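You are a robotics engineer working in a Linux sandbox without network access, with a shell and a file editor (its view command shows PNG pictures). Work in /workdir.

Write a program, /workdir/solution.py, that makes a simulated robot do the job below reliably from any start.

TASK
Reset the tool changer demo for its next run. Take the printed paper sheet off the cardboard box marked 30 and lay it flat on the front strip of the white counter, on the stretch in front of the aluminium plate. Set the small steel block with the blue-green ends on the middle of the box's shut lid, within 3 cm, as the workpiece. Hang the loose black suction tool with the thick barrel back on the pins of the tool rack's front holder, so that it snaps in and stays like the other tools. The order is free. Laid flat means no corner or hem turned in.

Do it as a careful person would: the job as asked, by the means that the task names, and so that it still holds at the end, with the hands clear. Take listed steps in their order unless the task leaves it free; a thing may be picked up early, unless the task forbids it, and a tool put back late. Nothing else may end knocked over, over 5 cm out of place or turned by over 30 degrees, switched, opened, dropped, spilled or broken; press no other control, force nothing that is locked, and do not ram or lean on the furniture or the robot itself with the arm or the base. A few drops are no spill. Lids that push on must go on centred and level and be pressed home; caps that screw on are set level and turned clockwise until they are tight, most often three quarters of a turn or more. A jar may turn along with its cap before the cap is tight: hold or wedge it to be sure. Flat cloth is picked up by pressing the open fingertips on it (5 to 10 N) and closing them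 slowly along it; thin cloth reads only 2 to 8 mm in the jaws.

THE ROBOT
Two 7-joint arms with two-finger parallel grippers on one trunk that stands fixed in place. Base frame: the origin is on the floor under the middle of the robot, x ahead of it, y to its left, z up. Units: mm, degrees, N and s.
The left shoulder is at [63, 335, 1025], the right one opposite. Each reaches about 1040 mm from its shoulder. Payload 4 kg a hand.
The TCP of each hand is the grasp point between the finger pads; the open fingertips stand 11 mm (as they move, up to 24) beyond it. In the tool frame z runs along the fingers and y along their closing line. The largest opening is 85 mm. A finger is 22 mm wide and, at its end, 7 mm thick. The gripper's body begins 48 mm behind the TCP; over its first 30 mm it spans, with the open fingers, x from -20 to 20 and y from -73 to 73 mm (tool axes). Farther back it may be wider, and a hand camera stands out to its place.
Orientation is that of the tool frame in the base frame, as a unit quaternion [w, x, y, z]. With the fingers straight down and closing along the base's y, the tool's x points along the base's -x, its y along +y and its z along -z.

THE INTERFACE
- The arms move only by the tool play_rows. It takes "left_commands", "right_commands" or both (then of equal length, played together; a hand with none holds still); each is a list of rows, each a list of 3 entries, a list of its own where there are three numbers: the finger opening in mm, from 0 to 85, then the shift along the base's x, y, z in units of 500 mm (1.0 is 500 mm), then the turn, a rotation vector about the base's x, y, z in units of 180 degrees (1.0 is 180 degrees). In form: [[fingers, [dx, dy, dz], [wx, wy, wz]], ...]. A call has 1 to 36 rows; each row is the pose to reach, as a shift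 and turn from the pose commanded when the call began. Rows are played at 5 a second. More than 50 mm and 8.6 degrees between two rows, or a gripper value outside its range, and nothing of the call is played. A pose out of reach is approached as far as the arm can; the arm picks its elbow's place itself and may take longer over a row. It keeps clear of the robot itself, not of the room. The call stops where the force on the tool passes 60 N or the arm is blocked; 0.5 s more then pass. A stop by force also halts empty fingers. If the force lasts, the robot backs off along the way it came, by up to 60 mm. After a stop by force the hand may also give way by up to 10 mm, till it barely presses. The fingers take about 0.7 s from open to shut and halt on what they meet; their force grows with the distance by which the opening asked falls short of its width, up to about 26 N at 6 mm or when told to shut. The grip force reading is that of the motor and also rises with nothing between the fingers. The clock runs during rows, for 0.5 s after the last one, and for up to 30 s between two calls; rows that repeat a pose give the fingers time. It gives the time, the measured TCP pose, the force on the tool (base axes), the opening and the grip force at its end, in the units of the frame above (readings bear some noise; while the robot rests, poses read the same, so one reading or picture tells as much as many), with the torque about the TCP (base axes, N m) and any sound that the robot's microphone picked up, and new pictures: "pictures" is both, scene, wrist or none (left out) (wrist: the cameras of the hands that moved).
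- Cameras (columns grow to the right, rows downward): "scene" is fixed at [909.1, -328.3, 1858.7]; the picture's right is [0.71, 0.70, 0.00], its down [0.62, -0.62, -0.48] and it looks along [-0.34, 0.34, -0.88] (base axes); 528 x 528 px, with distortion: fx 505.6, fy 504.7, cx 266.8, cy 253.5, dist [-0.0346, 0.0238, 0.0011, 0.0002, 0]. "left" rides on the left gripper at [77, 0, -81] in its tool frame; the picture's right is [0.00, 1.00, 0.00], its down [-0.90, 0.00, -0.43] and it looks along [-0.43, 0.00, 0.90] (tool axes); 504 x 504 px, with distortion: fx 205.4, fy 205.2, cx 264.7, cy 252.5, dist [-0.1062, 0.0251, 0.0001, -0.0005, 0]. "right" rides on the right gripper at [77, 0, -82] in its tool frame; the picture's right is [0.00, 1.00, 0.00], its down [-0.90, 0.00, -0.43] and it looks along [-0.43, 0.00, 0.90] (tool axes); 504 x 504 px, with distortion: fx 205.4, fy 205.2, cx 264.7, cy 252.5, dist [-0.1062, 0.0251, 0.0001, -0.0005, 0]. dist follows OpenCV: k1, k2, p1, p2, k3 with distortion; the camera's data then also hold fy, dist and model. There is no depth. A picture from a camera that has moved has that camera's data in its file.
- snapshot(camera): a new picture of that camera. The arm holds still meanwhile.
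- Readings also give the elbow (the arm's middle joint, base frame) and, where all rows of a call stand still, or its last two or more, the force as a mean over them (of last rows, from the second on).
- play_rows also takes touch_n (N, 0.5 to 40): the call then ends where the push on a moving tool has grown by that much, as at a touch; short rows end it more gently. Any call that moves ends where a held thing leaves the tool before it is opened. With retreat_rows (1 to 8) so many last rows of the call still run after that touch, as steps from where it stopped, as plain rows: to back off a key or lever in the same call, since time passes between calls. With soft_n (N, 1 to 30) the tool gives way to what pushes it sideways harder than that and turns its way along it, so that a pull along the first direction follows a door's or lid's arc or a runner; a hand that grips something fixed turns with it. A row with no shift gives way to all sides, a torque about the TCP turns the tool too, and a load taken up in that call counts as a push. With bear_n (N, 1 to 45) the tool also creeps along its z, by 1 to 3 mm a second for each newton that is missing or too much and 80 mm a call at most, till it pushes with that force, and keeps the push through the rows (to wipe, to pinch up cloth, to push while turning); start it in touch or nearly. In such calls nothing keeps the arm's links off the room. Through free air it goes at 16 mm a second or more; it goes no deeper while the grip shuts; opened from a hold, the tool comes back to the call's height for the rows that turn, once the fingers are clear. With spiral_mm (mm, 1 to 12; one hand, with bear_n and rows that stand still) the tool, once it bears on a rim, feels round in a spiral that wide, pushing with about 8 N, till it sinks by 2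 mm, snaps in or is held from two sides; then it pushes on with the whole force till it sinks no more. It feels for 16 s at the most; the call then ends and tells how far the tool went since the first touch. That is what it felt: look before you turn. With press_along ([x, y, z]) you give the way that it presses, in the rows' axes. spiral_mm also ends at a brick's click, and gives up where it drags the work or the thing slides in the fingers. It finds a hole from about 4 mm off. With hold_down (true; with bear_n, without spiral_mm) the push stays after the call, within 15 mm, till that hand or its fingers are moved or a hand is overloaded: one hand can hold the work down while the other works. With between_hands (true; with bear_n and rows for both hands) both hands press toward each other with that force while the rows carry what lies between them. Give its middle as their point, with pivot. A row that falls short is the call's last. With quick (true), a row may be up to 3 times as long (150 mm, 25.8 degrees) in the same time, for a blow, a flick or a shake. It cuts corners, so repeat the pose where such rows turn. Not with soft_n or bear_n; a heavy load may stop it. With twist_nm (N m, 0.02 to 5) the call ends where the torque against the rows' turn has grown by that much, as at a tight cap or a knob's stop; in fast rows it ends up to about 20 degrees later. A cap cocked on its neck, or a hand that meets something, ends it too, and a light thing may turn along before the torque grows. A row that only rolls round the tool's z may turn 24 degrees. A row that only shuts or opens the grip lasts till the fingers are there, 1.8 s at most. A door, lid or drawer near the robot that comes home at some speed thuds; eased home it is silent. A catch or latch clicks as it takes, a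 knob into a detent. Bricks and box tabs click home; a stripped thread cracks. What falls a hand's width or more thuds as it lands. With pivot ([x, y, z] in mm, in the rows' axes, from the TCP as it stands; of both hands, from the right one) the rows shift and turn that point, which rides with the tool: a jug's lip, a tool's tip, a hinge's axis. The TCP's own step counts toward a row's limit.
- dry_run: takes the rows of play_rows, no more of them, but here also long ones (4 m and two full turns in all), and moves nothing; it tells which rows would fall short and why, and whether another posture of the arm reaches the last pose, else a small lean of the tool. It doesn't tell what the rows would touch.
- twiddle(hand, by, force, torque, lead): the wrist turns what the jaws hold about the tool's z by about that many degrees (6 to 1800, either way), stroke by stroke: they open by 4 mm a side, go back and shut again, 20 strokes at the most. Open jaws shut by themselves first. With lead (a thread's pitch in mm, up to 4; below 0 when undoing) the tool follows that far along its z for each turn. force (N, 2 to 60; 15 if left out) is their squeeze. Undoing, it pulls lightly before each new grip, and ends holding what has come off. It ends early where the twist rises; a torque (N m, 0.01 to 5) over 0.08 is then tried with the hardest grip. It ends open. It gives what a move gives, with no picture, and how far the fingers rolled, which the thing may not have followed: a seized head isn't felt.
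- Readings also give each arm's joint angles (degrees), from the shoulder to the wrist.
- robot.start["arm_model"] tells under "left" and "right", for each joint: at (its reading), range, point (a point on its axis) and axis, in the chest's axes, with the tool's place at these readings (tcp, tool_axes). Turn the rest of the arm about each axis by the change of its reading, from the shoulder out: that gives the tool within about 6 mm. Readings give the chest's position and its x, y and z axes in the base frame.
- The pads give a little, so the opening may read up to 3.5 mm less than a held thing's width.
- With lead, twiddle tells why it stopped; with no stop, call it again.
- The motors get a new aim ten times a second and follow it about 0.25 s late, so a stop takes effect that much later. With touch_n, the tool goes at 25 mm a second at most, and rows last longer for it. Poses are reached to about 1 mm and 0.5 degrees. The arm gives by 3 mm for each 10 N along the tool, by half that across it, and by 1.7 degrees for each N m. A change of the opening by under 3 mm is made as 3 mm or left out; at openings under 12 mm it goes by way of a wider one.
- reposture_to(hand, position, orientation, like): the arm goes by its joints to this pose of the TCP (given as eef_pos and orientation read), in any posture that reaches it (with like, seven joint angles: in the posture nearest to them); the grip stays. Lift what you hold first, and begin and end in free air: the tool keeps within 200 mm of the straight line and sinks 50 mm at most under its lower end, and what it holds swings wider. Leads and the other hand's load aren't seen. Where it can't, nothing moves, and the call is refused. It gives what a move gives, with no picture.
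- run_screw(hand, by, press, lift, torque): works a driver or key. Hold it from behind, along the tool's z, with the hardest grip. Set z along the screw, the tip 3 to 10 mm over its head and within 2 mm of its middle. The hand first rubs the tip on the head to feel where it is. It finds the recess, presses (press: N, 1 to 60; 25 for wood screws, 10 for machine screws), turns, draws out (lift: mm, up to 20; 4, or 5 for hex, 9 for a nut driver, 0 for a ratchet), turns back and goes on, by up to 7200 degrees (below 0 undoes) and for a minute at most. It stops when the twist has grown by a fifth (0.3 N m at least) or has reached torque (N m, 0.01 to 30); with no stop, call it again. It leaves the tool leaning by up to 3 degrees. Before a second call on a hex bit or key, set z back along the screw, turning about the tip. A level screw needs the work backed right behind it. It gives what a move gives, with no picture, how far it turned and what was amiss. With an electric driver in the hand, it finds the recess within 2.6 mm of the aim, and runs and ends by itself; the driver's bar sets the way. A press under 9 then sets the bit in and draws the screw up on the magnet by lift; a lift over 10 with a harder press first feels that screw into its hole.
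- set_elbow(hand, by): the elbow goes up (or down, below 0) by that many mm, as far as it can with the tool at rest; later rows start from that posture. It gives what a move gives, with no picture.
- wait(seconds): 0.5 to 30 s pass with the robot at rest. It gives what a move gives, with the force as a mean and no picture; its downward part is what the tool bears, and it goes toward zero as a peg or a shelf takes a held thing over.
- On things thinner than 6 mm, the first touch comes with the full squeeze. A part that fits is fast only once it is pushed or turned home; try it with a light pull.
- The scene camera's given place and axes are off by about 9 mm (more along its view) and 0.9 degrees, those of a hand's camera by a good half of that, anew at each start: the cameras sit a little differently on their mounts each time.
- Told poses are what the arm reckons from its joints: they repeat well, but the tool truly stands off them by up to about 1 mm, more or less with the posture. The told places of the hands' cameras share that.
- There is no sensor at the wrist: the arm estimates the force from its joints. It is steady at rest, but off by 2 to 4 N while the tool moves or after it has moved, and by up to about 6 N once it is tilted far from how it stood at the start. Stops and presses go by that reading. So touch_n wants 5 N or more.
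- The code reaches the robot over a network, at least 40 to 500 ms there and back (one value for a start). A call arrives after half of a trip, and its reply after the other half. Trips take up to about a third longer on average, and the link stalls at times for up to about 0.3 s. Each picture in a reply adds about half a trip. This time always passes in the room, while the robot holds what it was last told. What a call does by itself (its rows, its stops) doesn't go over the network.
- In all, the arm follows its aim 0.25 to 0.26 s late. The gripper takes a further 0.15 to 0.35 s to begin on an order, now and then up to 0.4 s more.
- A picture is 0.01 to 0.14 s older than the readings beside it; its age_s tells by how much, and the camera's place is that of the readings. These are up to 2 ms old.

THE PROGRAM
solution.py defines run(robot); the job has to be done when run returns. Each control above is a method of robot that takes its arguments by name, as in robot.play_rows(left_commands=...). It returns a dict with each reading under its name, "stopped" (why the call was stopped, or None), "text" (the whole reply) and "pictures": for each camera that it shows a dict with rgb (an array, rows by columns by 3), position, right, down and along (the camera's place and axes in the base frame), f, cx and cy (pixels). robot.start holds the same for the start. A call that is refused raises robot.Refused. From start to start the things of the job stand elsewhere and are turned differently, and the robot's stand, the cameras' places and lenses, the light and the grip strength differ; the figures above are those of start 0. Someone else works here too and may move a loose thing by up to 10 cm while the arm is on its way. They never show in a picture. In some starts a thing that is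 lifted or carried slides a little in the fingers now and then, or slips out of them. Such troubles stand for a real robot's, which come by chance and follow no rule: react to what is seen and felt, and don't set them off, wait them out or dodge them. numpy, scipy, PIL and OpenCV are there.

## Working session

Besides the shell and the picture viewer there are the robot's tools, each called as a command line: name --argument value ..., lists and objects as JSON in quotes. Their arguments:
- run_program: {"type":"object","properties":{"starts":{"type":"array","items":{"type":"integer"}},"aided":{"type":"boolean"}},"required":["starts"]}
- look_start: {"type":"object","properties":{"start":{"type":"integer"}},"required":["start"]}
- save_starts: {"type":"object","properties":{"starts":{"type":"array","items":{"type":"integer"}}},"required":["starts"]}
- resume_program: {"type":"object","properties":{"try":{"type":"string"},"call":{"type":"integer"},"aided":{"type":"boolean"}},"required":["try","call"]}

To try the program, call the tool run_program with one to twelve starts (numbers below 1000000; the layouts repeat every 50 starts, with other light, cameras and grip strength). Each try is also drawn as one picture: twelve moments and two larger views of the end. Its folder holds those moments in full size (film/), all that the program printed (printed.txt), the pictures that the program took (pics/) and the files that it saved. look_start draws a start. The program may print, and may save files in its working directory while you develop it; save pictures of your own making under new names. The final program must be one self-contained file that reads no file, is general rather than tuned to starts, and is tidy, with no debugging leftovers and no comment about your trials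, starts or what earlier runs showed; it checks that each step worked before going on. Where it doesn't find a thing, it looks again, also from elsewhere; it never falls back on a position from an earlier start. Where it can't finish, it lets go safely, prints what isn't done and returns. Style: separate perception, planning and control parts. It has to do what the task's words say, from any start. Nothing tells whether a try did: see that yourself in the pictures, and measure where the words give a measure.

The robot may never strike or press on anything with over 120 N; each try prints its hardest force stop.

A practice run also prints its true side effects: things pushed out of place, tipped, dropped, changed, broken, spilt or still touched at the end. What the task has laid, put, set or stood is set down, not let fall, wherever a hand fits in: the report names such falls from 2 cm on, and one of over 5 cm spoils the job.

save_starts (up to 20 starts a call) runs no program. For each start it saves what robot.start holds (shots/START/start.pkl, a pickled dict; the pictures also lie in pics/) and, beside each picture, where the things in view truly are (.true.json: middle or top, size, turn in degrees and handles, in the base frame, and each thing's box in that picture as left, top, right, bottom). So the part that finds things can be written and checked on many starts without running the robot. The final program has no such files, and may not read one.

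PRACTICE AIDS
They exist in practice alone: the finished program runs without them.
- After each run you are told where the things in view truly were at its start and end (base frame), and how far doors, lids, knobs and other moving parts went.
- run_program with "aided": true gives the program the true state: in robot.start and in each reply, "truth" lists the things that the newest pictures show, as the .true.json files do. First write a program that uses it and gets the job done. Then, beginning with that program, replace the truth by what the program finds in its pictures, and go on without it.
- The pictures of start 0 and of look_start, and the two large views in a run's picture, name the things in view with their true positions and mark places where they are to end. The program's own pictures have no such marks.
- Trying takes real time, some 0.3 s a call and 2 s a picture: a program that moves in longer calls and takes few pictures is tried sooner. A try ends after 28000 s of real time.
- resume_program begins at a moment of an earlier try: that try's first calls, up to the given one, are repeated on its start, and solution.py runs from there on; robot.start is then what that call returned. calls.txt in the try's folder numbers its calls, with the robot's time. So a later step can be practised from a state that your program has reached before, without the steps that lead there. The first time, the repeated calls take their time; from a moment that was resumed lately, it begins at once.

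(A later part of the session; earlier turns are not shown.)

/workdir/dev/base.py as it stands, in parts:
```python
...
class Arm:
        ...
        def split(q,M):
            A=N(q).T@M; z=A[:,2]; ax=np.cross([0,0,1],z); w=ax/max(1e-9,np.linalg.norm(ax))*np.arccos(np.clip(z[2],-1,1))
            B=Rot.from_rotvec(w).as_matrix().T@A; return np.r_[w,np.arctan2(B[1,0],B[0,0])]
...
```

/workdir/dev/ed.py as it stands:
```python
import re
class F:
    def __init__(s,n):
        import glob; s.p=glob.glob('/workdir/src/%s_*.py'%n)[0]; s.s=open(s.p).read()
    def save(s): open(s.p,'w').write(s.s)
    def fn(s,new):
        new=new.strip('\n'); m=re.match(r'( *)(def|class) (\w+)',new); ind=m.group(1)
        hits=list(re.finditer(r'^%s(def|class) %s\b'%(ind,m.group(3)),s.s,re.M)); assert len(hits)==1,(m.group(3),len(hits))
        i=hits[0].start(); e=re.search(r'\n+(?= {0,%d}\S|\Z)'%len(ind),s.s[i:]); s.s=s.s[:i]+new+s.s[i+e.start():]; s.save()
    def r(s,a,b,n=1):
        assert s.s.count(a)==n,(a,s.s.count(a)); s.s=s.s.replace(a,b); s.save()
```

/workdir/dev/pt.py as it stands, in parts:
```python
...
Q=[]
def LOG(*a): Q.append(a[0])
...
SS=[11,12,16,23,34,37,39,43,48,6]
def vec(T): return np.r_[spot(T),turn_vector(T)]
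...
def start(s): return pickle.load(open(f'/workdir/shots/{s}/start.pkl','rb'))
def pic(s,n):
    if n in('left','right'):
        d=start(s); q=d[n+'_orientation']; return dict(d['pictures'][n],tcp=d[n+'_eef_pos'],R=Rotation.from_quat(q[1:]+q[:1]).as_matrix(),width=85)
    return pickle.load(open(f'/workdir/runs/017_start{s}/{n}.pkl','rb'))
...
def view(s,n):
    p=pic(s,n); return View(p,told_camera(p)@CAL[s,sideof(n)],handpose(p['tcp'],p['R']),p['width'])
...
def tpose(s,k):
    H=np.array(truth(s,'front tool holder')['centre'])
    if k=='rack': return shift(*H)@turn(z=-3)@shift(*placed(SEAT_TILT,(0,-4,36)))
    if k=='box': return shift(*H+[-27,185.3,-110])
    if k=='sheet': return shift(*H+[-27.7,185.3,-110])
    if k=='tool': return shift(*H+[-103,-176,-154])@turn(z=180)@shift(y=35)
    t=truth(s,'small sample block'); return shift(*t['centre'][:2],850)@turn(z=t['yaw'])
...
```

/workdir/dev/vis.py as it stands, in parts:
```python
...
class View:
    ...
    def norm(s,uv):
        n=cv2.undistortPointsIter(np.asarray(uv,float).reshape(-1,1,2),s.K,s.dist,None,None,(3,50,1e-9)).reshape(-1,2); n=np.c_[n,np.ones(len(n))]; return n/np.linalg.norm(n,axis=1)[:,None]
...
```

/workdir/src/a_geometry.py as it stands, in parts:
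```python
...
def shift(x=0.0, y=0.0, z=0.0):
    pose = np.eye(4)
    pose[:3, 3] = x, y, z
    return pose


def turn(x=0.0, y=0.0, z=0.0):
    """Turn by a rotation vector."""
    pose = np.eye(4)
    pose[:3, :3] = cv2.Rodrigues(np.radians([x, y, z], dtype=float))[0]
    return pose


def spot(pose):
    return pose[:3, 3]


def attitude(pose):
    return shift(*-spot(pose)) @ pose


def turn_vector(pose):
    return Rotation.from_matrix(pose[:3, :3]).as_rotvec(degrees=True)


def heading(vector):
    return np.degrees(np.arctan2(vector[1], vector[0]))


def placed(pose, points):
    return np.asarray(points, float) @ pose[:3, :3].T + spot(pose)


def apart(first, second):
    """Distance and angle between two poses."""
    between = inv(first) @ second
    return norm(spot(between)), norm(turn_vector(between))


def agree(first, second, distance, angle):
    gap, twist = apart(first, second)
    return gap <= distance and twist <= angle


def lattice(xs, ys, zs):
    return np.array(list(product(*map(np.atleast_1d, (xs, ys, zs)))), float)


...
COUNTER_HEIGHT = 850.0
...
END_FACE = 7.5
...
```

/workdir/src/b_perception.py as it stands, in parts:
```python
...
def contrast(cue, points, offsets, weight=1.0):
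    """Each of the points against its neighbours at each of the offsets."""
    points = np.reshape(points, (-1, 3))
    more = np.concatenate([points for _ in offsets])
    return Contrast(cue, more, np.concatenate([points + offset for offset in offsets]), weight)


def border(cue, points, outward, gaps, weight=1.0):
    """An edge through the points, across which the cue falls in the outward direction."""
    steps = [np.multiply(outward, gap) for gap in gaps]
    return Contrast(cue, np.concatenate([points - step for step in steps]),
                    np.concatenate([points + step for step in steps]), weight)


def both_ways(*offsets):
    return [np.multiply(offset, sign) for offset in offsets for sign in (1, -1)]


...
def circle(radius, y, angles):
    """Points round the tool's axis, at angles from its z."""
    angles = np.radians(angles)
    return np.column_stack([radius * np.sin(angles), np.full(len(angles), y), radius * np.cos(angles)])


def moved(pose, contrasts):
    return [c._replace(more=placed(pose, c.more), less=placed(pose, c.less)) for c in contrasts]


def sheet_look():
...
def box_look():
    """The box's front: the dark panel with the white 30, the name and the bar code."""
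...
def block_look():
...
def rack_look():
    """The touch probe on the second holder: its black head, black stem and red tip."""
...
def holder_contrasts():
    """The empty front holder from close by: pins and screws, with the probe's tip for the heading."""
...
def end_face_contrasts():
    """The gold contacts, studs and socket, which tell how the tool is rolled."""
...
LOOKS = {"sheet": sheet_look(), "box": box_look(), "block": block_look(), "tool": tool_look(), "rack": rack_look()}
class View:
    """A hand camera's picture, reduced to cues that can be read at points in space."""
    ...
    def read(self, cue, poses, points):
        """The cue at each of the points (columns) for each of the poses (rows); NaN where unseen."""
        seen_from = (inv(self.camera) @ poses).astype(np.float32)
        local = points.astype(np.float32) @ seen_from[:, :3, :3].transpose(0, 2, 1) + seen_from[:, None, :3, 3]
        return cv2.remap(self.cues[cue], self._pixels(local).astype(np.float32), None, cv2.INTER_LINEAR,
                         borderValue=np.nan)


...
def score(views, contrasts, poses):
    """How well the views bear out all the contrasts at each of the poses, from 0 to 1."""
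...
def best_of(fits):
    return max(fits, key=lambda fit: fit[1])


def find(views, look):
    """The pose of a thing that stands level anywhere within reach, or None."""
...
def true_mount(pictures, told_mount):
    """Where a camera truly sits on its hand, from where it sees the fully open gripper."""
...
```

```bash
cd /workdir/dev; python3 - <<'E'
from ed import F
f=F('b')
f.fn('''
def head_contrasts(gaps):
    """The round parts of the tool's head, seen from the side of z."""
    angles = np.arange(0, 360, 15)
    crown = np.linspace(-60, 60, 9)
    return [
        border("black", circle(21.9, END_FACE, angles), circle(1, 0, angles), gaps, 3),
        contrast("light", circle(22.7, END_FACE - 0.4, crown), [(0, 0, -4), (0, -4, 0)], 0.5),
        contrast("light", circle(23.3, -12.8, crown), both_ways((0, 5, 0)), 0.5),
    ]
''')
f.r('''def told_camera''','''def find_holder(views, rough):
    """The rack's exact pose from close views of its front holder, or None."""
    tip = shift(*LOOKS["rack"].anchor)
    seeds = np.array([rough @ tip @ turn(z=angle) @ inv(tip) @ shift(x, y)
                      for angle, x, y in lattice(range(-24, 25), (-4, -2, 0, 2, 4), (-2, 0, 2))])
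    contrasts = holder_contrasts()
    spread = (1.5, 1.5, 1.5 if len(views) > 1 else 0, 0, 0, 1)
    seeds = seeds[np.argsort(-score(views, contrasts, seeds))[:4]]
    pose, quality = best_of(refine(views, contrasts, seed, spread) for seed in seeds)
    LOG(quality)  #DEV
    return pose if quality > 0.25 else None


def find_head(view, rough):
    """The tool's exact pose, roll included, from a close view of its end face, or None."""
    eye = placed(inv(rough), spot(view.camera))
    facing = rough @ turn(y=heading(eye[[2, 0]]))
    wide, narrow, face = head_contrasts((1, 2, 4)), head_contrasts((0.7, 1.4)), end_face_contrasts()
    fits = []
    for doubt in (2, 5, 9):
        pose, _ = refine([view], wide, facing, np.multiply(doubt, (1, 1, 1, 1.5, 0, 1)), samples=600)
        pose, _ = refine([view], narrow, pose, (1, 1, 1, 2, 0, 2))
        rolls = np.array([turn(y=angle) for angle in range(0, 360, 2)])
        roll = rolls[score([view], face, pose @ rolls).argmax()]
        fits.append(refine([view], moved(inv(roll), narrow) + face, pose @ roll, (0.5, 0.5, 0.5, 1, 4, 1), 20, 300))
    pose, quality = best_of(fits)
    LOG(quality)  #DEV
    return pose if quality > 0.35 else None


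def find_counter_edge(views):
    """The counter's front edge, where the floor gives way to the white top, or None."""
    lines = [lattice(0, np.linspace(low, low + 200, 15), 0) for low in (-300, -100, 100)]
    contrasts = [border("bare", line, (-1, 0, 0), (3, 10, 30, 60)) for line in lines]
    poses = np.array([shift(x, 0, COUNTER_HEIGHT) @ turn(z=angle)
                      for x, angle in product(range(250, 650, 5), range(-15, 16, 3))])
    pose, quality = refine(views, contrasts, poses[score(views, contrasts, poses).argmax()], (4, 0, 0, 0, 0, 2))
    LOG(quality)  #DEV
    return pose if quality > 0.4 else None


def told_camera''')
E
cat > t6.py <<'E'
exec(open('pt.py').read())
rf=refine; FITS=[]
def refine(*a,**k):
    r=rf(*a,**k); FITS.append(r); return r
for k,ns in [('box','sl sr'),('box','box'),('box','tool'),('sheet','box'),('sheet','sl sr'),('block','sl sr'),('block','box'),('block','rack'),('block','face'),('tool','sl sr'),('tool','box'),('tool','pin1'),('rack','sl sr'),('rack','sl'),('rack','box'),('rack','face')]:
    o=[]
    for s in SS:
        FITS.clear(); L=LOOKS[k]; L=L._replace(height=918.3) if k=='sheet' else L; find([view(s,n) for n in ns.split()],L)
        o.append(max([q for p,q in FITS if apart(p,tpose(s,k))[0]>25]+[0]))
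    print('wrong',k,ns,np.array(o))
E=[];Fh=[]
for s in SS:
    e=find_counter_edge([view(s,n) for n in ('left','right','sl','sr')]); qe=Q[-1]
    r=find([view(s,'sl'),view(s,'sr')],LOOKS['rack']._replace(threshold=0)); T=tpose(s,'rack')
    r0=find_holder([view(s,'rack')],r); q0=Q[-1]
    r1=find_holder([view(s,'pin1')],r); q1=Q[-1]; r2=find_holder([view(s,n) for n in('pin0','pin1','pin3')],r1); q2=Q[-1]
    t=find([view(s,'sl'),view(s,'sr')],LOOKS['tool']); h=vec(inv(tpose(s,'tool'))@find_head(view(s,'face'),t)); Fh.append(h)
    print(s,vec(e)[[0,5]],vec(inv(T)@r1)[[0,1,5]],vec(inv(T)@r2)[[0,1,2,5]],h,np.array([qe,q0,q1,q2,Q[-1]]))
print(np.mean(Fh,0),np.std(Fh,0))
E
python3 t6.py
```

```text
wrong box sl sr [0.3  0.29 0.29 0.31 0.32 0.3  0.27 0.28 0.3  0.31]
wrong box box [0.37 0.36 0.37 0.35 0.37 0.36 0.36 0.35 0.37 0.37]
wrong box tool [0.31 0.3  0.3  0.29 0.3  0.31 0.31 0.3  0.26 0.31]
wrong sheet box [0.33 0.28 0.36 0.31 0.41 0.28 0.31 0.3  0.3  0.3 ]
wrong sheet sl sr [0.23 0.21 0.24 0.25 0.35 0.24 0.21 0.22 0.26 0.25]
wrong block sl sr [0.27 0.46 0.24 0.52 0.46 0.29 0.24 0.24 0.5  0.49]
wrong block box [0.33 0.36 0.34 0.21 0.33 0.36 0.32 0.3  0.35 0.3 ]
wrong block rack [0.24 0.25 0.31 0.27 0.25 0.3  0.25 0.3  0.26 0.23]
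wrong block face [0.27 0.36 0.29 0.28 0.25 0.32 0.28 0.3  0.32 0.27]
wrong tool sl sr [0.32 0.32 0.38 0.34 0.33 0.33 0.32 0.32 0.29 0.32]
wrong tool box [0.34 0.35 0.29 0.32 0.31 0.3  0.31 0.34 0.37 0.28]
wrong tool pin1 [0.24 0.29 0.3  0.32 0.25 0.38 0.38 0.27 0.27 0.27]
wrong rack sl sr [0.29 0.25 0.3  0.41 0.28 0.33 0.36 0.44 0.31 0.28]
wrong rack sl [0.42 0.31 0.43 0.54 0.41 0.38 0.52 0.47 0.38 0.34]
wrong rack box [0.33 0.3  0.34 0.42 0.37 0.36 0.31 0.47 0.35 0.38]
wrong rack face [0.05 0.12 0.09 0.08 0.11 0.08 0.05 0.08 0.07 0.07]
11 [418.28   0.1 ] [ 0.7   1.39 -0.3 ] [ 0.27  1.89  0.4  -0.16] [-0.32  0.55  0.77 -1.05  0.4   0.32] [0.9  0.15 0.85 0.47 0.55]
12 [418.2   -0.06] [-0.99  0.56 -0.71] [-1.03  0.68  0.54 -0.48] [ 0.18  0.72  0.57 -0.86 -0.43  0.17] [0.82 0.18 0.84 0.53 0.59]
16 [368.93   0.03] [-0.05  0.24 -0.65] [-0.03  0.36 -0.7  -0.67] [-0.35  1.28  0.92 -0.63 -0.16  0.09] [0.79 0.18 0.88 0.47 0.67]
23 [419.1  -0. ] [-0.43  0.67 -0.71] [-0.9   0.74  1.7  -0.72] [-0.05  1.09  1.63 -0.78 -0.18  0.47] [0.9  0.26 0.89 0.5  0.69]
34 [467.82   0.05] [-0.15  0.78 -0.73] [-0.58  0.75  1.74 -0.63] [-0.45  0.64  1.63 -0.7  -0.21 -0.06] [0.71 0.19 0.85 0.53 0.62]
37 [366.92   0.  ] [-0.11  0.38 -0.77] [-0.67  0.51  1.32 -0.75] [-0.18  0.73  1.03 -0.74 -0.18  0.06] [0.71 0.17 0.85 0.53 0.6 ]
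39 [367.42   0.07] [-0.16  0.46 -0.85] [ 0.32  0.67 -1.35 -0.62] [-0.16  0.13  0.77 -0.96 -0.52 -0.14] [0.68 0.15 0.81 0.34 0.53]
43 [367.1    0.04] [-0.21  1.18 -0.6 ] [-1.03  1.49  2.23 -0.61] [ 0.64 -0.23  1.08 -0.98 -0.17  0.33] [0.62 0.15 0.82 0.48 0.53]
48 [417.57   0.07] [-0.7   1.31 -0.79] [-1.19  1.32  2.3  -0.79] [ 0.52  0.54  1.28 -0.68 -0.14  0.25] [0.63 0.24 0.82 0.49 0.7 ]
6 [467.96   0.1 ] [ 0.06 -0.11 -0.84] [-0.03  0.11  0.25 -0.37] [-0.2   1.58  0.84 -0.7  -0.4   0.11] [0.84 0.19 0.83 0.46 0.66]
[-0.04  0.7   1.05 -0.81 -0.2   0.16] [0.35 0.5  0.34 0.14 0.24 0.18]
```

```bash
cd /workdir/dev; cat e3.py; python3 - <<'E'
exec(open('pt.py').read())
for k in ('left','right'):
    A=[]
    for s in range(50):
        d=start(s); p=pic(s,k); sh=np.array([60,335 if k=='left' else -335,0]); tw=(heading(p['R'][:,0])-heading(p['tcp']-sh)+180)%360-180
        A.append(np.r_[p['tcp'],tw,d[k+'_joint angles']])
    print(np.min(A,0),np.max(A,0))
m=d['arm_model']['right']; print(m['range'],m['point'],m['tcp'])
E
```

```text
def run(robot):
    L=Arm(robot,'left'); R=Arm(robot,'right'); N='printed paper sheet'
    B=np.array(R.truth['box top']['top'])
    R.swing(B+[-160,-140,-15],frame([.25,1,-.45],[0,0,1]))
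    G=frame([np.sin(.6),0,-np.cos(.6)],[1,0,0]); w=60
    c=B+[-5,0,0]; p=c-G@[-8,0,tip(w)-.5]
    L.swing(p+[-20,0,60],G,w); L.go(p+[0,0,8],step=10)
    for k in (4,2,0,-2,-4):
        L.go(p+[0,0,k]); print(k,L.p-p,L.force)
    R.snap('s0')
    L.go(p+[-35,0,-4],step=3); print(L.p-p,L.force); L.tr(N); L.tr('box top'); R.snap('s1'); L.snap('l1')
    L.go(p+[-35,0,40],step=10); L.tr(N); R.snap('s2')
    L.go(p+[-140,0,60]); L.snap('l2')
    G=frame([np.cos(.45),0,-np.sin(.45)],[0,1,0]); e=B+[-55.5-35,0,0]
    p=e+[22,0,0]-G[:,2]*24
    L.swing(p-[45,0,-5],G,36); R.snap('s3'); L.go(p,step=8); R.snap('s4'); L.snap('l4'); L.tr(N)
    L.go(g=0,hold=3); L.show(); L.tr(N); R.snap('s5')
    L.go(p+[-10,0,40],step=8); L.tr(N); R.snap('s6'); L.snap('l6')
    G2=frame([np.cos(.7),0,-np.sin(.7)],[0,1,0])
    q=np.array([B[0]-280,B[1],850+9])-G2[:,2]*24
    L.go([q[0]+20,q[1],p[2]+40],step=15); L.tr(N); R.snap('s7'); L.show()
    L.go(q+[10,0,40],step=8); L.tr(N); R.snap('s8')
    L.go(q,G2,step=5); L.tr(N); R.snap('s9'); L.show()
    L.go(g=15,hold=3); L.tr(N); R.snap('s10')
    L.go(q+[-45,0,0],step=5); L.tr(N);  L.go(q+[-45,0,60]); L.tr(N); R.snap('s11')
[ 326.     68.7  1196.4  -151.12   20.4    -1.4   -18.     63.     -0.7   101.2   137.3 ] [ 370.    187.6  1238.5  -139.34   43.4    13.6    15.     80.1     4.3   109.2   151.7 ]
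[ 321.8  -277.8  1196.3   140.84  -58.9    -1.7   -98.3    64.4    -0.1   101.1   140.9 ] [ 372.5   -84.4  1237.1   169.44   40.     19.9    11.9    80.5    20.4   109.2   152.8 ]
[[-175.0, 175.0], [-126.0, 126.0], [-175.0, 175.0], [2.0, 145.0], [-175.0, 175.0], [-117.0, 117.0], [-175.0, 175.0]] [[60.0, -330.0, -128.4], [62.6, -334.7, 0.0], [67.1, -339.5, 210.4], [65.4, -333.1, 420.7], [241.1, -228.3, 461.1], [331.9, -177.7, 481.6], [331.8, -177.7, 314.1]] [331.7, -177.7, 172.1]
```

```bash
cd /workdir/src; cat > c_planning.py <<'E'
# ======================================================================================
# Planning
# ======================================================================================

Transfer = namedtuple("Transfer", "cost side grasp goal")

APPROACH = shift(z=-60)  # from a grasp back to where the hand waits and looks
OPENINGS = {"block": 66.0, "tool": 64.0}
BOUNDS = {  # boxes round each thing, as lowest and highest corners in its own frame
    "block": [((-25, -24, 0), (25, 24, 19))],
    "tool": [((-24, -78, -24), (24, 8, 24))],
    "box": [((-56, -84, -68), (56, 84, 0))],
    "rack": [((-40, 3, -200), (280, 75, 6)), ((50, -55, -55), (280, 25, 25))],
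}


def leaning(lean):
    """A hand with its camera toward x, whose fingers lean from straight down toward x."""
    return turn(y=-lean) @ turn(x=180)


def block_grasp(lean):
    """Across the steel sides, with the fingertips just clear of the surface below."""
    sine, cosine = np.sin(np.radians(lean)), np.cos(np.radians(lean))
    return shift(-11 * sine, 0, 3 + finger_reach(BLOCK_WIDTH) * cosine + 11 * abs(sine)) @ leaning(lean)


def tool_grasp(along, roll, pitch, depth, camera_side=1):
    """Across the tool at y = along, with the fingertips depth beyond its axis."""
    return (shift(y=along) @ turn(y=roll) @ turn(z=90 * camera_side) @ leaning(pitch)
            @ shift(z=depth - finger_reach(2 * TOOL_RADIUS)))


# By the head, so that the push goes along the pins, and rolled away from the next tool on the rack.
HANGING_GRASP = tool_grasp(-8, -25, 0, 9)


def sheet_pinch(slope, opening):
    """A hand that closes from above and below, with its lower fingertip's outer edge at the origin."""
    return leaning(90 - slope) @ turn(z=-90) @ shift(0, opening / 2 + 7, -finger_reach(opening))


def roll_of(tool):
    """How far a lying tool is rolled from having its holes straight down."""
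    return heading((tool[2, 2], -tool[2, 0]))


def clearance(hand, opening, things):
    """Least room between the hand, taken as a set of balls, and the counter or the given things."""
    side, reach = opening / 2, finger_reach(opening)
    balls = [(lattice((-11, 11), (-side - 7, side + 7), reach), 0),
             (lattice(0, (-side - 16, side + 16), reach - 42), 14),
             (lattice(0, (-side / 3 - 44, side / 3 + 44), -62), 16),
             (lattice(0, 0, -85), 39), (lattice(0, 0, range(-130, -320, -45)), 48), (lattice(77, 0, -98), 26)]
    centres = placed(hand, np.concatenate([points for points, _ in balls]))
    radii = np.concatenate([np.full(len(points), radius) for points, radius in balls])
    room = centres[:, 2] - COUNTER_HEIGHT
    for name, pose in things.items():
        local = placed(inv(pose), centres)
        for low, high in BOUNDS[name]:
            room = np.minimum(room, norm(local - np.clip(local, low, high), axis=1))
    return (room - radii).min()


class Reach:
    """What one arm can reach with its elbow up, and the ways there."""

    def __init__(self, start, side):
        model = start["arm_model"][side]
        shoulder, elbow, wrist = np.array(model["point"])[[1, 3, 5]]
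        self.upper_arm, self.forearm, self.hand = norm(np.diff([shoulder, elbow, wrist, model["tcp"]], axis=0), axis=1)
        self.shoulder = start["chest position"] + shoulder @ np.array(start["chest axes"])
        self.outward = np.sign(self.shoulder[1])

    def bearing(self, point):
        return heading(point - self.shoulder)

    def split(self, pose):
        """The hand's twist about the vertical, from facing away from the shoulder, and its tilt."""
        upright = turn(z=-self.bearing(spot(pose))) @ attitude(pose) @ turn(x=180)
        twist = heading((upright[0, 0] + upright[1, 1], upright[1, 0] - upright[0, 1]))
        return np.append(twist, turn_vector(turn(z=-twist) @ upright))

    def slack(self, pose):
        """Roughly how many degrees the arm's joints stay off their limits."""
        line = spot(pose) - self.hand * pose[:3, 2] - self.shoulder
        span = norm(line)
        cosine = (span ** 2 + self.forearm ** 2 - self.upper_arm ** 2) / (2 * span * self.forearm)
        dip = np.degrees(np.arccos(np.clip(cosine, -1, 1)) - np.arcsin(line[2] / span))
        forearm = (turn(z=heading(line)) @ turn(y=dip))[:3, 0]
        bend = np.degrees(np.arccos(np.clip(forearm @ pose[:3, 2], -1, 1)))
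        return min((self.upper_arm + self.forearm - 5 - span) / 2, (span - 270) / 4, 113 - bend,
                   150 - abs(self.split(pose)[0]))

    def sweep(self, start, goal, step=35):
        """Poses along the straight line that turn the hand the way round that its wrist allows."""
        first, last = self.split(start), self.split(goal)
        swing = abs(self.bearing(spot(goal)) - self.bearing(spot(start)))
        count = 1 + int(max(apart(start, goal)[0] / step, (norm(last - first) + 1.5 * swing) / 7))
        return [shift(*point) @ turn(z=self.bearing(point) + angles[0]) @ turn(*angles[1:]) @ turn(x=180)
                for point, angles in zip(np.linspace(spot(start), spot(goal), count + 1)[1:],
                                         np.linspace(first, last, count + 1)[1:])]

    def routes(self, start, goal, opening, things):
        """Free ways from start to goal, the direct one first."""
        least_room = min(12, clearance(start, opening, things) - 1, clearance(goal, opening, things) - 1)
        least_slack = min(0, self.slack(start) - 2, self.slack(goal) - 2)
        detours = [np.eye(4), shift(-25, 0, 45), shift(-70, 0, 20), shift(-70, 0, 100), shift(-170, 0, 140)]
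        for first, second in sorted(product(range(len(detours)), repeat=2), key=sum):
            stops = [start, detours[first] @ start, detours[second] @ goal, goal]
            path = [pose for leg in zip(stops, stops[1:]) for pose in self.sweep(*leg)]
            if all(self.slack(pose) >= least_slack and clearance(pose, opening, things) >= least_room
                   for pose in path):
                yield path

    def viewpoint(self, mount, target, offsets, things):
        """A hand pose that shows the target from the first of the offsets that allows it, or None."""
        for offset in offsets:
            slant = heading((offset[2], norm(offset[:2])))
            camera = shift(*target + offset) @ turn(z=heading(offset) + 180) @ leaning(slant)
            hands = [camera @ turn(z=roll) @ turn(x=-pitch) @ inv(mount)
                     for roll, pitch in product(range(0, 360, 15), (5, 15, 25))]
            hands = [hand for hand in hands if self.slack(hand) > 3 and clearance(hand, FULLY_OPEN, things) > 15]
            if hands:
                return min(hands, key=self.strain)
        return None

    def strain(self, pose):
        return abs(self.split(pose)[0]) / 5 + max(0, 20 - self.slack(pose))


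def block_transfers(goals):
    """Ways to take the block to one of the goals, each given as (cost, pose)."""
    return [Transfer(cost + abs(lean) / 2, side, turn(z=end) @ block_grasp(lean), goal @ turn(z=end))
            for (cost, goal), side, end, lean in product(goals, ("left", "right"), (0, 180), (-20, 0, 15, 25, 35, 45))]


def tool_transfers(tool, places):
    """Ways to lay the tool down anew, cheapest where it then lies ready for the hanging grasp."""
    rolls = (-35, -20, -8, 0, 8, 20, 35)
    rolled = roll_of(tool)
    options = []
    for pick_roll, pitch, depth, camera_side in product(rolls, (0, -30, 30, -45, 45), (13, 5), (1, -1)):
        grasp = tool_grasp(-52, pick_roll - rolled, pitch, depth, camera_side)
        for place_roll, place, yaw in product(rolls, places, (0, -25, 25, -60, 60, -110, 110)):
            new_roll = (rolled + place_roll - pick_roll + 180) % 360 - 180
            cost = (3 * max(0, abs(new_roll - 20) - 12) + abs(yaw) - depth - camera_side
                    + (abs(pick_roll) + abs(place_roll) + abs(pitch)) / 5)
            goal = shift(z=TOOL_RADIUS) @ place @ turn(z=yaw) @ inv(TOOL_MIDDLE) @ turn(y=new_roll)
            options += [Transfer(cost, "right", grasp, goal), Transfer(cost + 60, "left", grasp, goal)]
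    return options


def workable(reach, hand, opening, things):
    """Whether the hand can go in to this pose and out again."""
    return all(reach.slack(pose) > 2 and clearance(pose, opening, things) > 1
               for pose in (hand, hand @ shift(z=-25), hand @ APPROACH))


def near_edge(sheet, box):
    """The middle of the sheet's edge toward the box's front, with x pointing into the sheet."""
    edges = [sheet @ turn(z=90 * k) @ shift(x=-SHEET_HALF[k % 2]) for k in range(4)]
    return max(edges, key=lambda edge: edge[:3, 0] @ box[:3, 0])


def sheet_corners(sheet):
    return placed(sheet, lattice((-1, 1), (-1, 1), 0) * (*SHEET_HALF, 0))


E
cat > d_control.py <<'E'
# ======================================================================================
# Control
# ======================================================================================


class Setback(Exception):
    """A step did not go as planned; the job looks again and goes on from what it finds."""


class Arm:
    """One arm with its gripper and camera. aim is the pose last commanded, pose the one measured."""

    def __init__(self, robot, side):
        self.robot = robot
        self.side = side
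        self.reach = Reach(robot.start, side)
        self._take(robot.start)
        self.aim = self.pose
        self.opening = min(self.width, FULLY_OPEN)
        self.told_mounts = []
        self.mount = None

    def _take(self, reply):
        w, x, y, z = reply[f"{self.side}_orientation"]
        self.pose = shift(*reply[f"{self.side}_eef_pos"])
        self.pose[:3, :3] = Rotation.from_quat([x, y, z, w]).as_matrix()
        self.width = reply[f"{self.side}_grip_width"]
        self.text = reply["text"]

    def _rows(self, path):
        return {f"{self.side}_commands": [
            [float(self.opening), ((spot(pose) - spot(self.aim)) / 500).tolist(),
             (turn_vector(pose @ inv(self.aim)) / 180).tolist()] for pose in path]}

    def can_follow(self, path):
        stride = max(3, len(path) // 30 + 1)
        try:
            return "fall short" not in self.robot.dry_run(**self._rows(path[::stride] + path[-1:]))["text"]
        except self.robot.Refused:
            return False

    def follow(self, path):
        path = list(path) + [path[-1]]
        for first in range(0, len(path), 36):
            part = path[first:first + 36]
            reply = self.robot.play_rows(**self._rows(part))
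            self._take(reply)
            if reply["stopped"] or "out of reach" in self.text:
                self.aim = self.pose
                raise Setback(reply["stopped"] or "a pose was out of reach")
            self.aim = part[-1]

    def move(self, goal, step=12):
        self.follow(self.reach.sweep(self.aim, goal, step))

    def travel(self, goal, things, opening=None):
        """Go to the goal round the things in the way."""
        widest = max(self.width, opening or 0)
        for path in self.reach.routes(self.aim, goal, widest, things):
            if self.can_follow(path):
                self.opening = self.opening if opening is None else opening
                return self.follow(path)
        raise Setback(f"no free way for the {self.side} hand")

    def set_fingers(self, opening):
        self.opening = opening
        self.follow([self.aim] * 2)

    def ease_open(self, opening):
        """Open in small steps, so that a round thing is not set rolling."""
        for width in np.arange(self.width - 3, opening, 4):
            self.set_fingers(max(width, 0))
        self.set_fingers(opening)

    def lag(self, direction):
        """How far the springy arm is held back from its aim, against the direction."""
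        return (spot(self.aim) - spot(self.pose)) @ direction

    def calibrate(self, shots):
        """Find the camera's mount from pictures, each with its hand pose, taken with fully open fingers."""
        self.told_mounts += [inv(hand) @ told_camera(picture) for picture, hand in shots]
        self.mount = true_mount([picture for picture, _ in shots], np.mean(self.told_mounts, axis=0))

    def view_of(self, picture, masked=True):
        hand = told_camera(picture) @ inv(np.mean(self.told_mounts, axis=0))
        return View(picture, hand @ self.mount, hand if masked else None, self.width)

    def picture(self):
        return self.robot.snapshot(camera=self.side)["pictures"][self.side]

    def look(self, masked=True):
        picture = self.picture()
        self.told_mounts.append(inv(self.pose) @ told_camera(picture))
        return self.view_of(picture, masked)


E
cat > e_job.py <<'E'
class Workplace:
    """Both arms and what they have seen: looks for things and moves them about."""

    def __init__(self, robot):
        self.arms = {side: Arm(robot, side) for side in ("left", "right")}
        self.start_pictures = robot.start["pictures"]
        self.things = {}
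        self.strip = None  # the middle of the front strip, in front of the plate
        self.way_back = None  # an arm that holds something, and the hand pose that sets it down again

    def others(self, *names):
        return {name: pose for name, pose in self.things.items() if name in BOUNDS and name not in names}

    def park(self, arm):
        home = shift(400, 380 * arm.reach.outward, COUNTER_HEIGHT + 300) @ leaning(25)
        if not agree(arm.aim, home, 5, 5):
            arm.travel(home, self.others(), FULLY_OPEN)

    def use(self, side):
        """The arm on that side, with the other one out of its way."""
        for arm in self.arms.values():
            if arm.side != side:
                self.park(arm)
        return self.arms[side]

    # ---- looking

    def survey(self):
        """Calibrate the hand cameras and get a first idea of where everything is."""
        views = []
        for arm in self.arms.values():
            shots = [(self.start_pictures[arm.side], arm.pose)]
            side = arm.reach.outward
            arm.travel(shift(450, 225 * side, COUNTER_HEIGHT + 350) @ turn(z=-10 * side) @ leaning(45), {}, FULLY_OPEN)
            shots.append((arm.picture(), arm.pose))
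            arm.calibrate(shots)
            views += [arm.view_of(picture) for picture, _ in shots]
        for name in BOUNDS:
            pose = find(views, LOOKS[name]._replace(threshold=0.35))
            if pose is not None:
                self.things[name] = pose
        self.survey_views = views

    def look_at(self, target, offsets, sides, masked=True):
        """A view of the target from the first offset that a hand can reach, or None."""
        for side in sides:
            arm = self.arms[side]
            goal = arm.reach.viewpoint(arm.mount, target, offsets(arm), self.others())
            if goal is not None:
                self.use(side).travel(goal, self.others(), FULLY_OPEN)
                return arm.look(masked)
        return None

    def look_down_on(self, target, distance=230, slants=(15, 30, 45, 60)):
        def offsets(arm):
            return [placed(turn(z=arm.reach.bearing(target)) @ turn(y=-slant), (0, 0, distance)) for slant in slants]

        return self.look_at(target, offsets, ("left", "right") if target[1] > 0 else ("right", "left"))

    def views_for(self, name, slants):
        """Views from over the place where the thing was last seen, then from all along the counter."""
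        if name in self.things:
            for distance in (230, 300):
                yield self.look_down_on(spot(self.things[name]), distance, slants)
        for x, y in [(560, y) for y in (-520, -260, -10, 250)] + [(760, y) for y in (130, -130, -390)]:
            yield self.look_down_on(np.array([x, y, COUNTER_HEIGHT + 100]), 300, (20, 35, 50))

    def locate(self, name, looks=None, slants=(15, 30, 45, 60)):
        """Where the thing is now, from a close view."""
        for view in filter(None, self.views_for(name, slants)):
            for look in looks or [LOOKS[name]]:
                pose = find([view], look)
                if pose is not None:
                    self.things[name], self.view = pose, view
                    CHECK(name, pose)  #DEV
                    return pose
        raise Setback(f"the {name} is nowhere to be seen")

    def measure_rack(self):
        """The rack's exact pose, from over its left side, where the pins stand against the counter."""
        rack, views = self.locate("rack", slants=(35, 50)), []
        for offset in ((-85, 55, 90), (-35, 40, 75), (-55, 70, 55)):
            target = placed(rack, (0, 20, -20))
            offsets = [placed(attitude(rack), offset) - (back, 0, 0) for back in (0, 15, 30, 50)]
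            views += filter(None, [self.look_at(target, lambda arm: offsets, ["right"])])
            rack = find_holder(views, rack) if views else rack
            if rack is None:
                raise Setback("the front holder's pins are not to be seen")
            self.things["rack"] = rack
            CHECK("rack", rack)  #DEV
        return rack

    def find_strip(self):
        rack = self.measure_rack()
        edge = find_counter_edge(self.survey_views)
        if edge is None:
            self.survey_views = list(filter(None, self.views_for("edge", None)))
            raise Setback("the counter's edge is not to be seen")
        self.strip = edge @ shift(12 + STRIP_DEPTH / 2, placed(inv(edge), spot(rack))[1] + np.mean(PLATE_SPAN))
        return True

    def clear_place(self, along, side):
        """A place on the front strip, turned to suit the arm on that side."""
        point = placed(self.strip, (0, along, 0))
        return shift(*point) @ turn(z=self.arms[side].reach.bearing(point))

    # ---- handling

    def choose(self, name, options):
        """The cheapest of the transfers that an arm can do, or None."""
        things, opening = self.others(name), OPENINGS[name]
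        for option in sorted(options, key=lambda option: option.cost):
            arm = self.arms[option.side]
            pick, place = self.things[name] @ option.grasp, option.goal @ option.grasp
            if workable(arm.reach, pick, opening, things) and workable(arm.reach, place, opening, things):
                if arm.can_follow(arm.reach.sweep(arm.aim, pick) + arm.reach.sweep(pick, place)):
                    return option
        raise Setback(f"no hand can take the {name} where it lies")

    def pick(self, name, arm, grasp):
        """Grip the thing, if a last look shows it still in its place, and lift it a little."""
        pose = self.things[name]
        arm.travel(pose @ grasp @ APPROACH, self.others(), OPENINGS[name])
        if not still_there(arm.look(), name, pose):
            raise Setback(f"the {name} is no longer where it was")
        arm.move(pose @ grasp)
        arm.set_fingers(0)
        self.way_back = arm, arm.aim
        self.check_grip(name, arm)
        arm.move(shift(z=15) @ arm.aim, step=6)
        self.check_grip(name, arm)

    @staticmethod
    def check_grip(name, arm):
        if not 41 < arm.width < 51:
            raise Setback(f"the {name} is not in the fingers")

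    def carry(self, name, arm, grasp, goal):
        """Take a held thing to the goal, no higher than the things on the way call for."""
        path = carry_path(arm.reach, name, grasp, arm.aim, goal @ grasp, self.others(name))
        if path is None:
            raise Setback(f"no free way for the {name}")
        try:
            arm.follow(path)
        finally:
            self.things[name] = shift(z=LOOKS[name].height - (arm.aim @ inv(grasp))[2, 3]) @ arm.aim @ inv(grasp)
        self.check_grip(name, arm)

    def transfer(self, name, options):
        option = self.choose(name, options)
        NOTE(option)  #DEV
        arm = self.use(option.side)
        self.pick(name, arm, option.grasp)
        self.carry(name, arm, option.grasp, shift(z=15) @ option.goal)
        self.things[name] = option.goal
        self.set_down(arm, option.goal @ option.grasp)

    def set_down(self, arm, hand):
        """Lower what the hand holds till it rests, let go and draw back."""
        self.way_back = arm, hand
        arm.move(shift(z=3) @ hand, step=4)
        for _ in range(6):
            if arm.lag((0, 0, -1)) > 1.5:
                break
            arm.move(shift(z=-1.5) @ arm.aim)
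            NOTE('down', spot(arm.aim)[2] - spot(hand)[2], arm.lag((0, 0, -1)))  #DEV
        arm.ease_open(min(arm.width + 17, FULLY_OPEN))
        self.way_back = None
        arm.move(arm.aim @ APPROACH)

    def recover(self):
        """After a setback: set down what a hand still holds, and draw that hand clear."""
        if self.way_back:
            arm, hand = self.way_back
            if arm.width > 20:
                if not agree(arm.aim, hand, 15, 5):
                    arm.travel(shift(z=15) @ hand, self.others("block", "tool"))
                self.set_down(arm, hand)
            else:
                self.way_back = None
                arm.move(shift(-15, 0, 30) @ arm.aim @ APPROACH)


class SheetStep:
    """Slide the sheet over the box's front, take it by the overhang and lay it on the strip."""

    goal = "the sheet is laid flat on the counter's front strip"

    def __init__(self, place):
        self.place = place

    def advance(self):
        place = self.place
        on_lid = LOOKS["sheet"]._replace(height=LID_HEIGHT)
        place.things.setdefault("sheet", place.things.get("box", place.strip))
        sheet = place.locate("sheet", [on_lid, LOOKS["sheet"]], slants=(35, 45, 55))
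        if sheet[2, 3] < LID_HEIGHT and self.in_place(sheet):
            return True
        if self.block_in_the_way():
            place.locate("block")
            if self.block_in_the_way():
                place.transfer("block", block_transfers(BlockStep(place).stopovers()))
        elif sheet[2, 3] < LID_HEIGHT:
            self.slide(sheet, spot(place.strip) - spot(sheet))
        else:
            box = find([place.view], LOOKS["box"])
            box = place.things["box"] = place.locate("box", slants=(45, 55)) if box is None else box
            CHECK("box", box)  #DEV
            edge = near_edge(sheet, box)
            overhang = -placed(inv(box), spot(edge))[0] - BOX_HALF[0]
            NOTE('overhang', overhang)  #DEV
            if overhang < 22:
                self.slide(sheet, (overhang - 39) * box[:3, 0])
            else:
                self.lay_down(edge, apart(edge, sheet)[0])
        return False

    def in_place(self, sheet):
        corners = np.abs(placed(inv(self.place.strip), sheet_corners(sheet)))
        return np.all(corners[:, :2] < (STRIP_DEPTH / 2 - 15, np.ptp(PLATE_SPAN) / 2 - 10))

    def block_in_the_way(self):
        block = self.place.things.get("block")
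        return block is None or (block[2, 3] < LID_HEIGHT and -135 < placed(inv(self.place.strip), spot(block))[1] < 165)

    def slide(self, sheet, way):
        """Press two fingertips on the sheet's middle and draw it along."""
        arm, opening = self.place.use("left"), 60
        press = shift(*spot(sheet)) @ attitude(self.place.strip) @ leaning(35) @ shift(8, 0, -finger_reach(opening))
        arm.travel(press @ APPROACH, self.place.others(), opening)
        if not still_there(arm.look(), "sheet", sheet):
            raise Setback("the sheet is no longer where it was")
        arm.move(shift(z=8) @ press)
        arm.move(shift(z=-1) @ press, step=3)
        NOTE('press', arm.lag((0, 0, -1)))  #DEV
        arm.move(shift(z=np.clip(arm.lag((0, 0, -1)) - 7, -7, 3)) @ arm.aim, step=2)
        arm.move(shift(*way) @ arm.aim, step=4)
        self.place.things["sheet"] = shift(*way) @ sheet
        arm.move(shift(z=30) @ arm.aim, step=6)

    def lay_down(self, edge, half_length):
        arm = self.place.use("left")
        pinch = edge @ shift(12, 0, -6) @ sheet_pinch(26, 0)
        arm.travel(shift(*-45 * edge[:3, 0]) @ shift(z=5) @ pinch, self.place.others(), 36)
        arm.move(pinch, step=8)
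        arm.set_fingers(0)
        NOTE('pinch', arm.width)  #DEV
        landing = self.place.strip @ shift(5 - half_length, 0, 3)
        self.place.things["sheet"] = self.place.strip
        arm.move(shift(-10, 0, 25) @ pinch, step=8)
        arm.move(shift(z=90) @ landing @ shift(x=20) @ sheet_pinch(26, 0), step=15)
        arm.move(shift(z=40) @ landing @ shift(x=10) @ sheet_pinch(26, 0), step=8)
        arm.move(landing @ sheet_pinch(40, 0), step=5)
        for slope, opening in ((40, 16), (50, 24), (60, 30), (70, 30), (80, 30)):
            arm.opening = opening
            arm.move(landing @ shift(x=20 - slope / 2) @ sheet_pinch(slope, opening), step=2)
        arm.move(landing @ shift(-60, 0, 2) @ sheet_pinch(80, 30), step=5)
        arm.move(shift(z=60) @ arm.aim, step=20)


class BlockStep:
    """Set the block on the middle of the lid, by way of a stop on the counter if one grasp won't do."""

    goal = "the block is set on the middle of the box's lid"

    def __init__(self, place):
        self.place = place

    def stopovers(self):
        """Places beside the sheet's stretch from which the left hand can take the block to the box."""
        stops = [self.place.clear_place(along, "left") for along in (-190, 210)]
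        return [(100 + apart(stop, self.place.things["block"])[0] / 10, stop) for stop in stops]

    def advance(self):
        place = self.place
        box = place.locate("box", slants=(40, 50, 60))
        block = place.locate("block", [LOOKS["block"], LOOKS["block on lid"]])
        if apart(block, box)[0] < 15:
            return True
        on_lid = [(abs(yaw) / 5, box @ turn(z=yaw)) for yaw in range(-45, 46, 15)]
        place.transfer("block", block_transfers(on_lid + self.stopovers()))
        return False


class ToolStep:
    """Turn the tool on the counter till it can be taken by its head, then push it onto the pins."""

    goal = "the suction tool is snapped onto the rack's front holder"

    def __init__(self, place):
        self.place = place
        self.hung = False

    def advance(self):
        place, arm = self.place, self.place.arms["right"]
        seat = place.things["rack"] @ SEAT_TILT
        if self.hung:
            tool = self.inspect(seat, [(-70, 110, 40), (-90, 100, 50), (-120, 100, 50)])
            if tool is not None and agree(tool, seat, 4, 5):
                return True
            self.hung = False
        rough = place.locate("tool")
        tool = self.inspect(rough, [(0, 115, 90), (-40, 95, 100), (40, 95, 100), (0, 70, 120)])
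        if tool is not None and workable(arm.reach, tool @ HANGING_GRASP, OPENINGS["tool"], place.others("tool")):
            place.things["tool"] = tool
            self.hang(place.use("right"), seat)
        else:
            tool = place.things["tool"] = rough if tool is None else tool
            place.transfer("tool", tool_transfers(tool, [place.clear_place(-300, "right")]))
        return False

    def inspect(self, rough, offsets):
        """The tool's exact pose from a look at its end face, or None."""
        offsets = placed(attitude(rough), offsets)
        view = self.place.look_at(spot(rough), lambda arm: offsets, ["right"])
        tool = None if view is None else find_head(view, rough)
        CHECK("tool", tool)  #DEV
        return tool

    def hang(self, arm, seat):
        place = self.place
        place.pick("tool", arm, HANGING_GRASP)
        place.carry("tool", arm, HANGING_GRASP, seat @ shift(z=40))
        try:
            home = self.line_up(arm, seat)
            self.snap_in(arm, self.feel_for_pins(arm, seat, home), seat[:3, 2])
        except Setback:
            arm.move(shift(*40 * seat[:3, 2]) @ arm.aim, step=4)
            raise
        arm.ease_open(58)
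        place.way_back, place.things["tool"], self.hung = None, seat, True
        arm.move(arm.aim @ APPROACH, step=8)

    @staticmethod
    def line_up(arm, seat):
        """Bring the holes just before the pins by sight; gives the hand pose that would seat the tool."""
        grasp, ready = HANGING_GRASP, seat @ shift(z=18)
        for _ in range(4):
            tool = find_head(arm.look(masked=False), arm.aim @ inv(grasp))
            CHECK("tool", tool)  #DEV
            if tool is None or not agree(tool @ HANGING_GRASP, arm.aim, 12, 15):
                raise Setback("the tool has shifted in the fingers")
            grasp = inv(tool) @ arm.aim
            NOTE('ready', VEC(inv(ready) @ tool))  #DEV
            if agree(tool, ready, 0.6, 1.2):
                break
            arm.move(ready @ grasp, step=5)
        return seat @ grasp

    @staticmethod
    def feel_for_pins(arm, seat, home):
        """Bear lightly on the pins' tips and circle till they enter; gives the corrected seating pose."""
        def at(x, y, out):
            return shift(*seat[:3, :3] @ (x, y, out)) @ home

        arm.move(at(0, 0, 9.5), step=1.5)
        for radius in (0, 1.2, 2.2, 3.2, 4.2):
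            if radius:
                arm.follow([at(radius * np.cos(a), radius * np.sin(a), 9.5) for a in np.linspace(0, 2 * np.pi, 16)])
            x, y, out = (spot(arm.pose) - spot(home)) @ seat[:3, :3]
            NOTE('feel', radius, x, y, out)  #DEV
            if out < 11.5:
                return at(x, y, 0)
        raise Setback("the pins did not find the tool's holes")

    @staticmethod
    def snap_in(arm, home, outward):
        """Push ever harder, by aiming the springy arm beyond the seat, till the catch is heard."""
        for beyond in (0, 12, 18, 22, 26, 32):
            arm.move(shift(*-beyond * outward) @ home, step=2)
            NOTE('push', beyond, arm.lag(-outward) - beyond)  #DEV
            if "snap" in arm.text or "click" in arm.text:
                arm.move(home, step=3)
                return
        arm.move(home, step=3)
        raise Setback("the tool did not snap in")


def pursue(place, advance, attempts):
    """Repeat a step's look-and-act cycle till it sees its goal reached."""
    for _ in range(attempts):
        try:
            place.recover()
            if advance():
                return True
        except Setback as setback:
            print(f"Setback: {setback}.")
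    return False


def run(robot):
    place = Workplace(robot)
    place.survey()
    pursue(place, place.find_strip, 3)
    for step in (SheetStep(place), BlockStep(place), ToolStep(place)):
        done = pursue(place, step.advance, 6)
        print(("Done: " if done else "Not done: ") + step.goal)
    for arm in place.arms.values():
        place.park(arm)
E
cd ../dev; python3 - <<'E'
from ed import F
f=F('c')
f.r('''def block_transfers''','''def carry_path(reach, name, grasp, start, goal, things):
    """A way for the hand that keeps the held thing low over the counter till it nears the goal, or None."""
    (low, high), = BOUNDS[name]
    load = placed(inv(grasp), lattice(*np.linspace(low, high, 4).T))
    climb = goal[2, 3] - start[2, 3]
    for rise, back in product((0, 30, 60, 90), (110, 160)):
        stops = [start, shift(z=rise) @ start, shift(z=rise + max(0, -climb)) @ goal, goal]
        if climb > 30:
            stops[2:3] = [shift(-back, 0, rise - climb) @ goal, shift(-back, 0, max(0, rise - climb)) @ goal]
        path = [pose for leg in zip(stops, stops[1:]) for pose in reach.sweep(*leg, step=18)]
        if all(clearance(pose, BLOCK_WIDTH, things) > 3 and room_round(placed(pose, load), things).min() > 5
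               for pose in path):
            return path
    return None


def block_transfers''')
f.r('''    room = centres[:, 2] - COUNTER_HEIGHT
    for name, pose in things.items():
        local = placed(inv(pose), centres)
        for low, high in BOUNDS[name]:
            room = np.minimum(room, norm(local - np.clip(local, low, high), axis=1))
    return (room - radii).min()''','''    return (room_round(centres, things) - radii).min()''')
f.r('''def clearance(''','''def room_round(points, things):
    """Each point's distance from the counter or the nearest of the given things."""
    room = points[:, 2] - COUNTER_HEIGHT
    for name, pose in things.items():
        local = placed(inv(pose), points)
        for low, high in BOUNDS[name]:
            room = np.minimum(room, norm(local - np.clip(local, low, high), axis=1))
    return room


def clearance(''')
f.r('''def roll_of(tool):
    """How far a lying tool is rolled from having its holes straight down."""
    return heading((tool[2, 2], -tool[2, 0]))


''','')
F('a').r('''def finger_reach''','''def roll_of(tool):
    """How far a lying tool is rolled from having its holes straight down."""
    return heading((tool[2, 2], -tool[2, 0]))


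def finger_reach''')
f=F('b')
f.r('''def find_holder''','''def still_there(view, name, pose):
    """Whether a close view shows the thing where it is thought to be."""
    level = pose @ turn(y=-roll_of(pose))
    seen, quality = refine([view], LOOKS[name].contrasts, level, (2, 2, 0, 0, 0, 2))
    NOTE('there', name, quality, *apart(seen, level))  #DEV
    return quality > 0.4 and agree(seen, level, 5, 8)


def find_holder''')
f.r('''def tool_look''','''def block_on_lid_look():
    """On the dark green lid the block shows as the one patch that is not green."""
    end = lattice(21, (-10, -3, 3, 10), 17.5)
    one_end = [
        contrast("blue", end, [(22, 0, -17), np.sign(end) * (6, 30, -17)]),
        border("teal", lattice(17.5, (-10, -3, 3, 10), 19), (-1, 0, 0), (2, 4)),
        border("teal", lattice((-9, -3, 3, 9), 23.5, 19), (0, -1, 0), (3, 8, 14)),
    ]
    return Look(one_end + moved(turn(z=180), one_end), LID_HEIGHT, "blue", (21, 0, 15), 6, 0.4)


def tool_look''')
f.r('''            "red": 3''','''            "blue": 6 * (blue - green) / (grey + 0.2),
            "red": 3''')
f.r('''LOOKS = {"sheet": sheet_look(), "box": box_look(), "block": block_look(), "tool": tool_look(), "rack": rack_look()}''','''LOOKS = {"sheet": sheet_look(), "box": box_look(), "block": block_look(), "block on lid": block_on_lid_look(),
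         "tool": tool_look(), "rack": rack_look()}''')
f.r('(-11, 37.5, 0), 8, 0.4)','(-11, 37.5, 0), 8, 0.48)'); f.r('14, 0.25)','14, 0.44)'); f.r('6, 0.35)','6, 0.55)'); f.r('circle(21.9','circle(22.1'); f.r('tip), 3, 0.5)','tip), 3, 0.56)')
E
cat > aid.py <<'E'


# ---- development aids
import pickle as _pk, time as _tm
np.set_printoptions(precision=1, suppress=True, linewidth=200)
_S = dict(n=0, q=0, truth={}, calls=0)
_log = open('log.txt', 'w')
def VEC(T): return np.r_[spot(T), turn_vector(T)]
def LOG(q): _S['q'] = q; _S.setdefault('qs', []).append(round(float(q), 2))
def NOTE(*a):
    if isinstance(a[0], Transfer): a = ('transfer', a[0].cost, a[0].side, VEC(a[0].grasp @ turn(x=180)), VEC(a[0].goal))
    _log.write('[%d] ' % _S['calls'] + ' '.join('%.2f' % x if isinstance(x, (float, np.floating)) else str(x) for x in a) + '\n'); _log.flush()
_print = print
def print(*a): _print(*a); NOTE('>>', *a)
def TRUE(name):
    t = _S['truth'].get({'sheet': 'printed paper sheet', 'box': 'box top', 'block': 'small sample block', 'tool': 'suction tool', 'rack': 'front tool holder'}[name])
    return t and (t.get('centre') or t.get('top'), t.get('yaw'), t.get('tilt'))
def CHECK(name, pose):
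    qs, _S['qs'] = _S.get('qs'), []
    if pose is None: return NOTE('see', name, None, 'pic', _S['n'] - 1, qs)
    c = placed(pose, {'tool': (0, -35, 0), 'block': (0, 0, 9), 'rack': placed(SEAT_TILT, (0, 4, -36))}.get(name, (0, 0, 0))); t = TRUE(name)
    NOTE('see', name, 'pic', _S['n'] - 1, qs, c, 'yaw', heading(pose[:3, 1]) - 90, *(('roll', roll_of(pose), 'pitch', np.degrees(np.arcsin(pose[2, 1]))) if name == 'tool' else ()), *(('err', c - t[0], t[1:]) if t else ()))
_view_of = Arm.view_of
def _v(self, picture, masked=True):
    v = _view_of(self, picture, masked)
    _pk.dump(dict(picture=picture, camera=v.camera, hand=v.camera @ inv(self.mount) if masked else None, opening=self.width, truth=_S['truth']), open('v%02d.pkl' % _S['n'], 'wb')); _S['n'] += 1
    return v
Arm.view_of = _v
class _Robot:
    def __init__(s, r): s.r = r; s.start = r.start; s.Refused = r.Refused
    def __getattr__(s, k):
        def f(**a):
            _S['calls'] += 1; o = getattr(s.r, k)(**a)
            if o.get('truth'): _S['truth'] = {t['name']: t for t in o['truth']}
            x = [l for l in o['text'].split('\n') if not l.startswith(('left_', 'right_', 'chest', 'truth', 'clock')) and any(w in l for w in ('heard', 'stop', 'short', 'out of reach', 'left the', 'slid', 'slip'))]
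            if x: NOTE(k, ' | '.join(x)[:260])
            F = max([norm(o[h + '_contact_force']) for h in ('left', 'right') if h + '_contact_force' in o] + [0])
            if F > 14: NOTE('force', F)
            return o
        return f
_run = run
def run(robot):
    _run(_Robot(robot)); NOTE('cpu', _tm.process_time())
E
cat > build.sh <<'E'
#!/bin/bash
# build.sh [dev] [extra files]
cd /workdir
if [ "$1" = dev ]; then shift; cat src/*.py dev/aid.py "$@" > solution.py; else cat src/*.py | grep -v '#DEV' > solution.py; fi
python3 -m py_compile solution.py && wc -l solution.py
E
chmod +x build.sh; ./build.sh dev
```

```text
1204 solution.py
```

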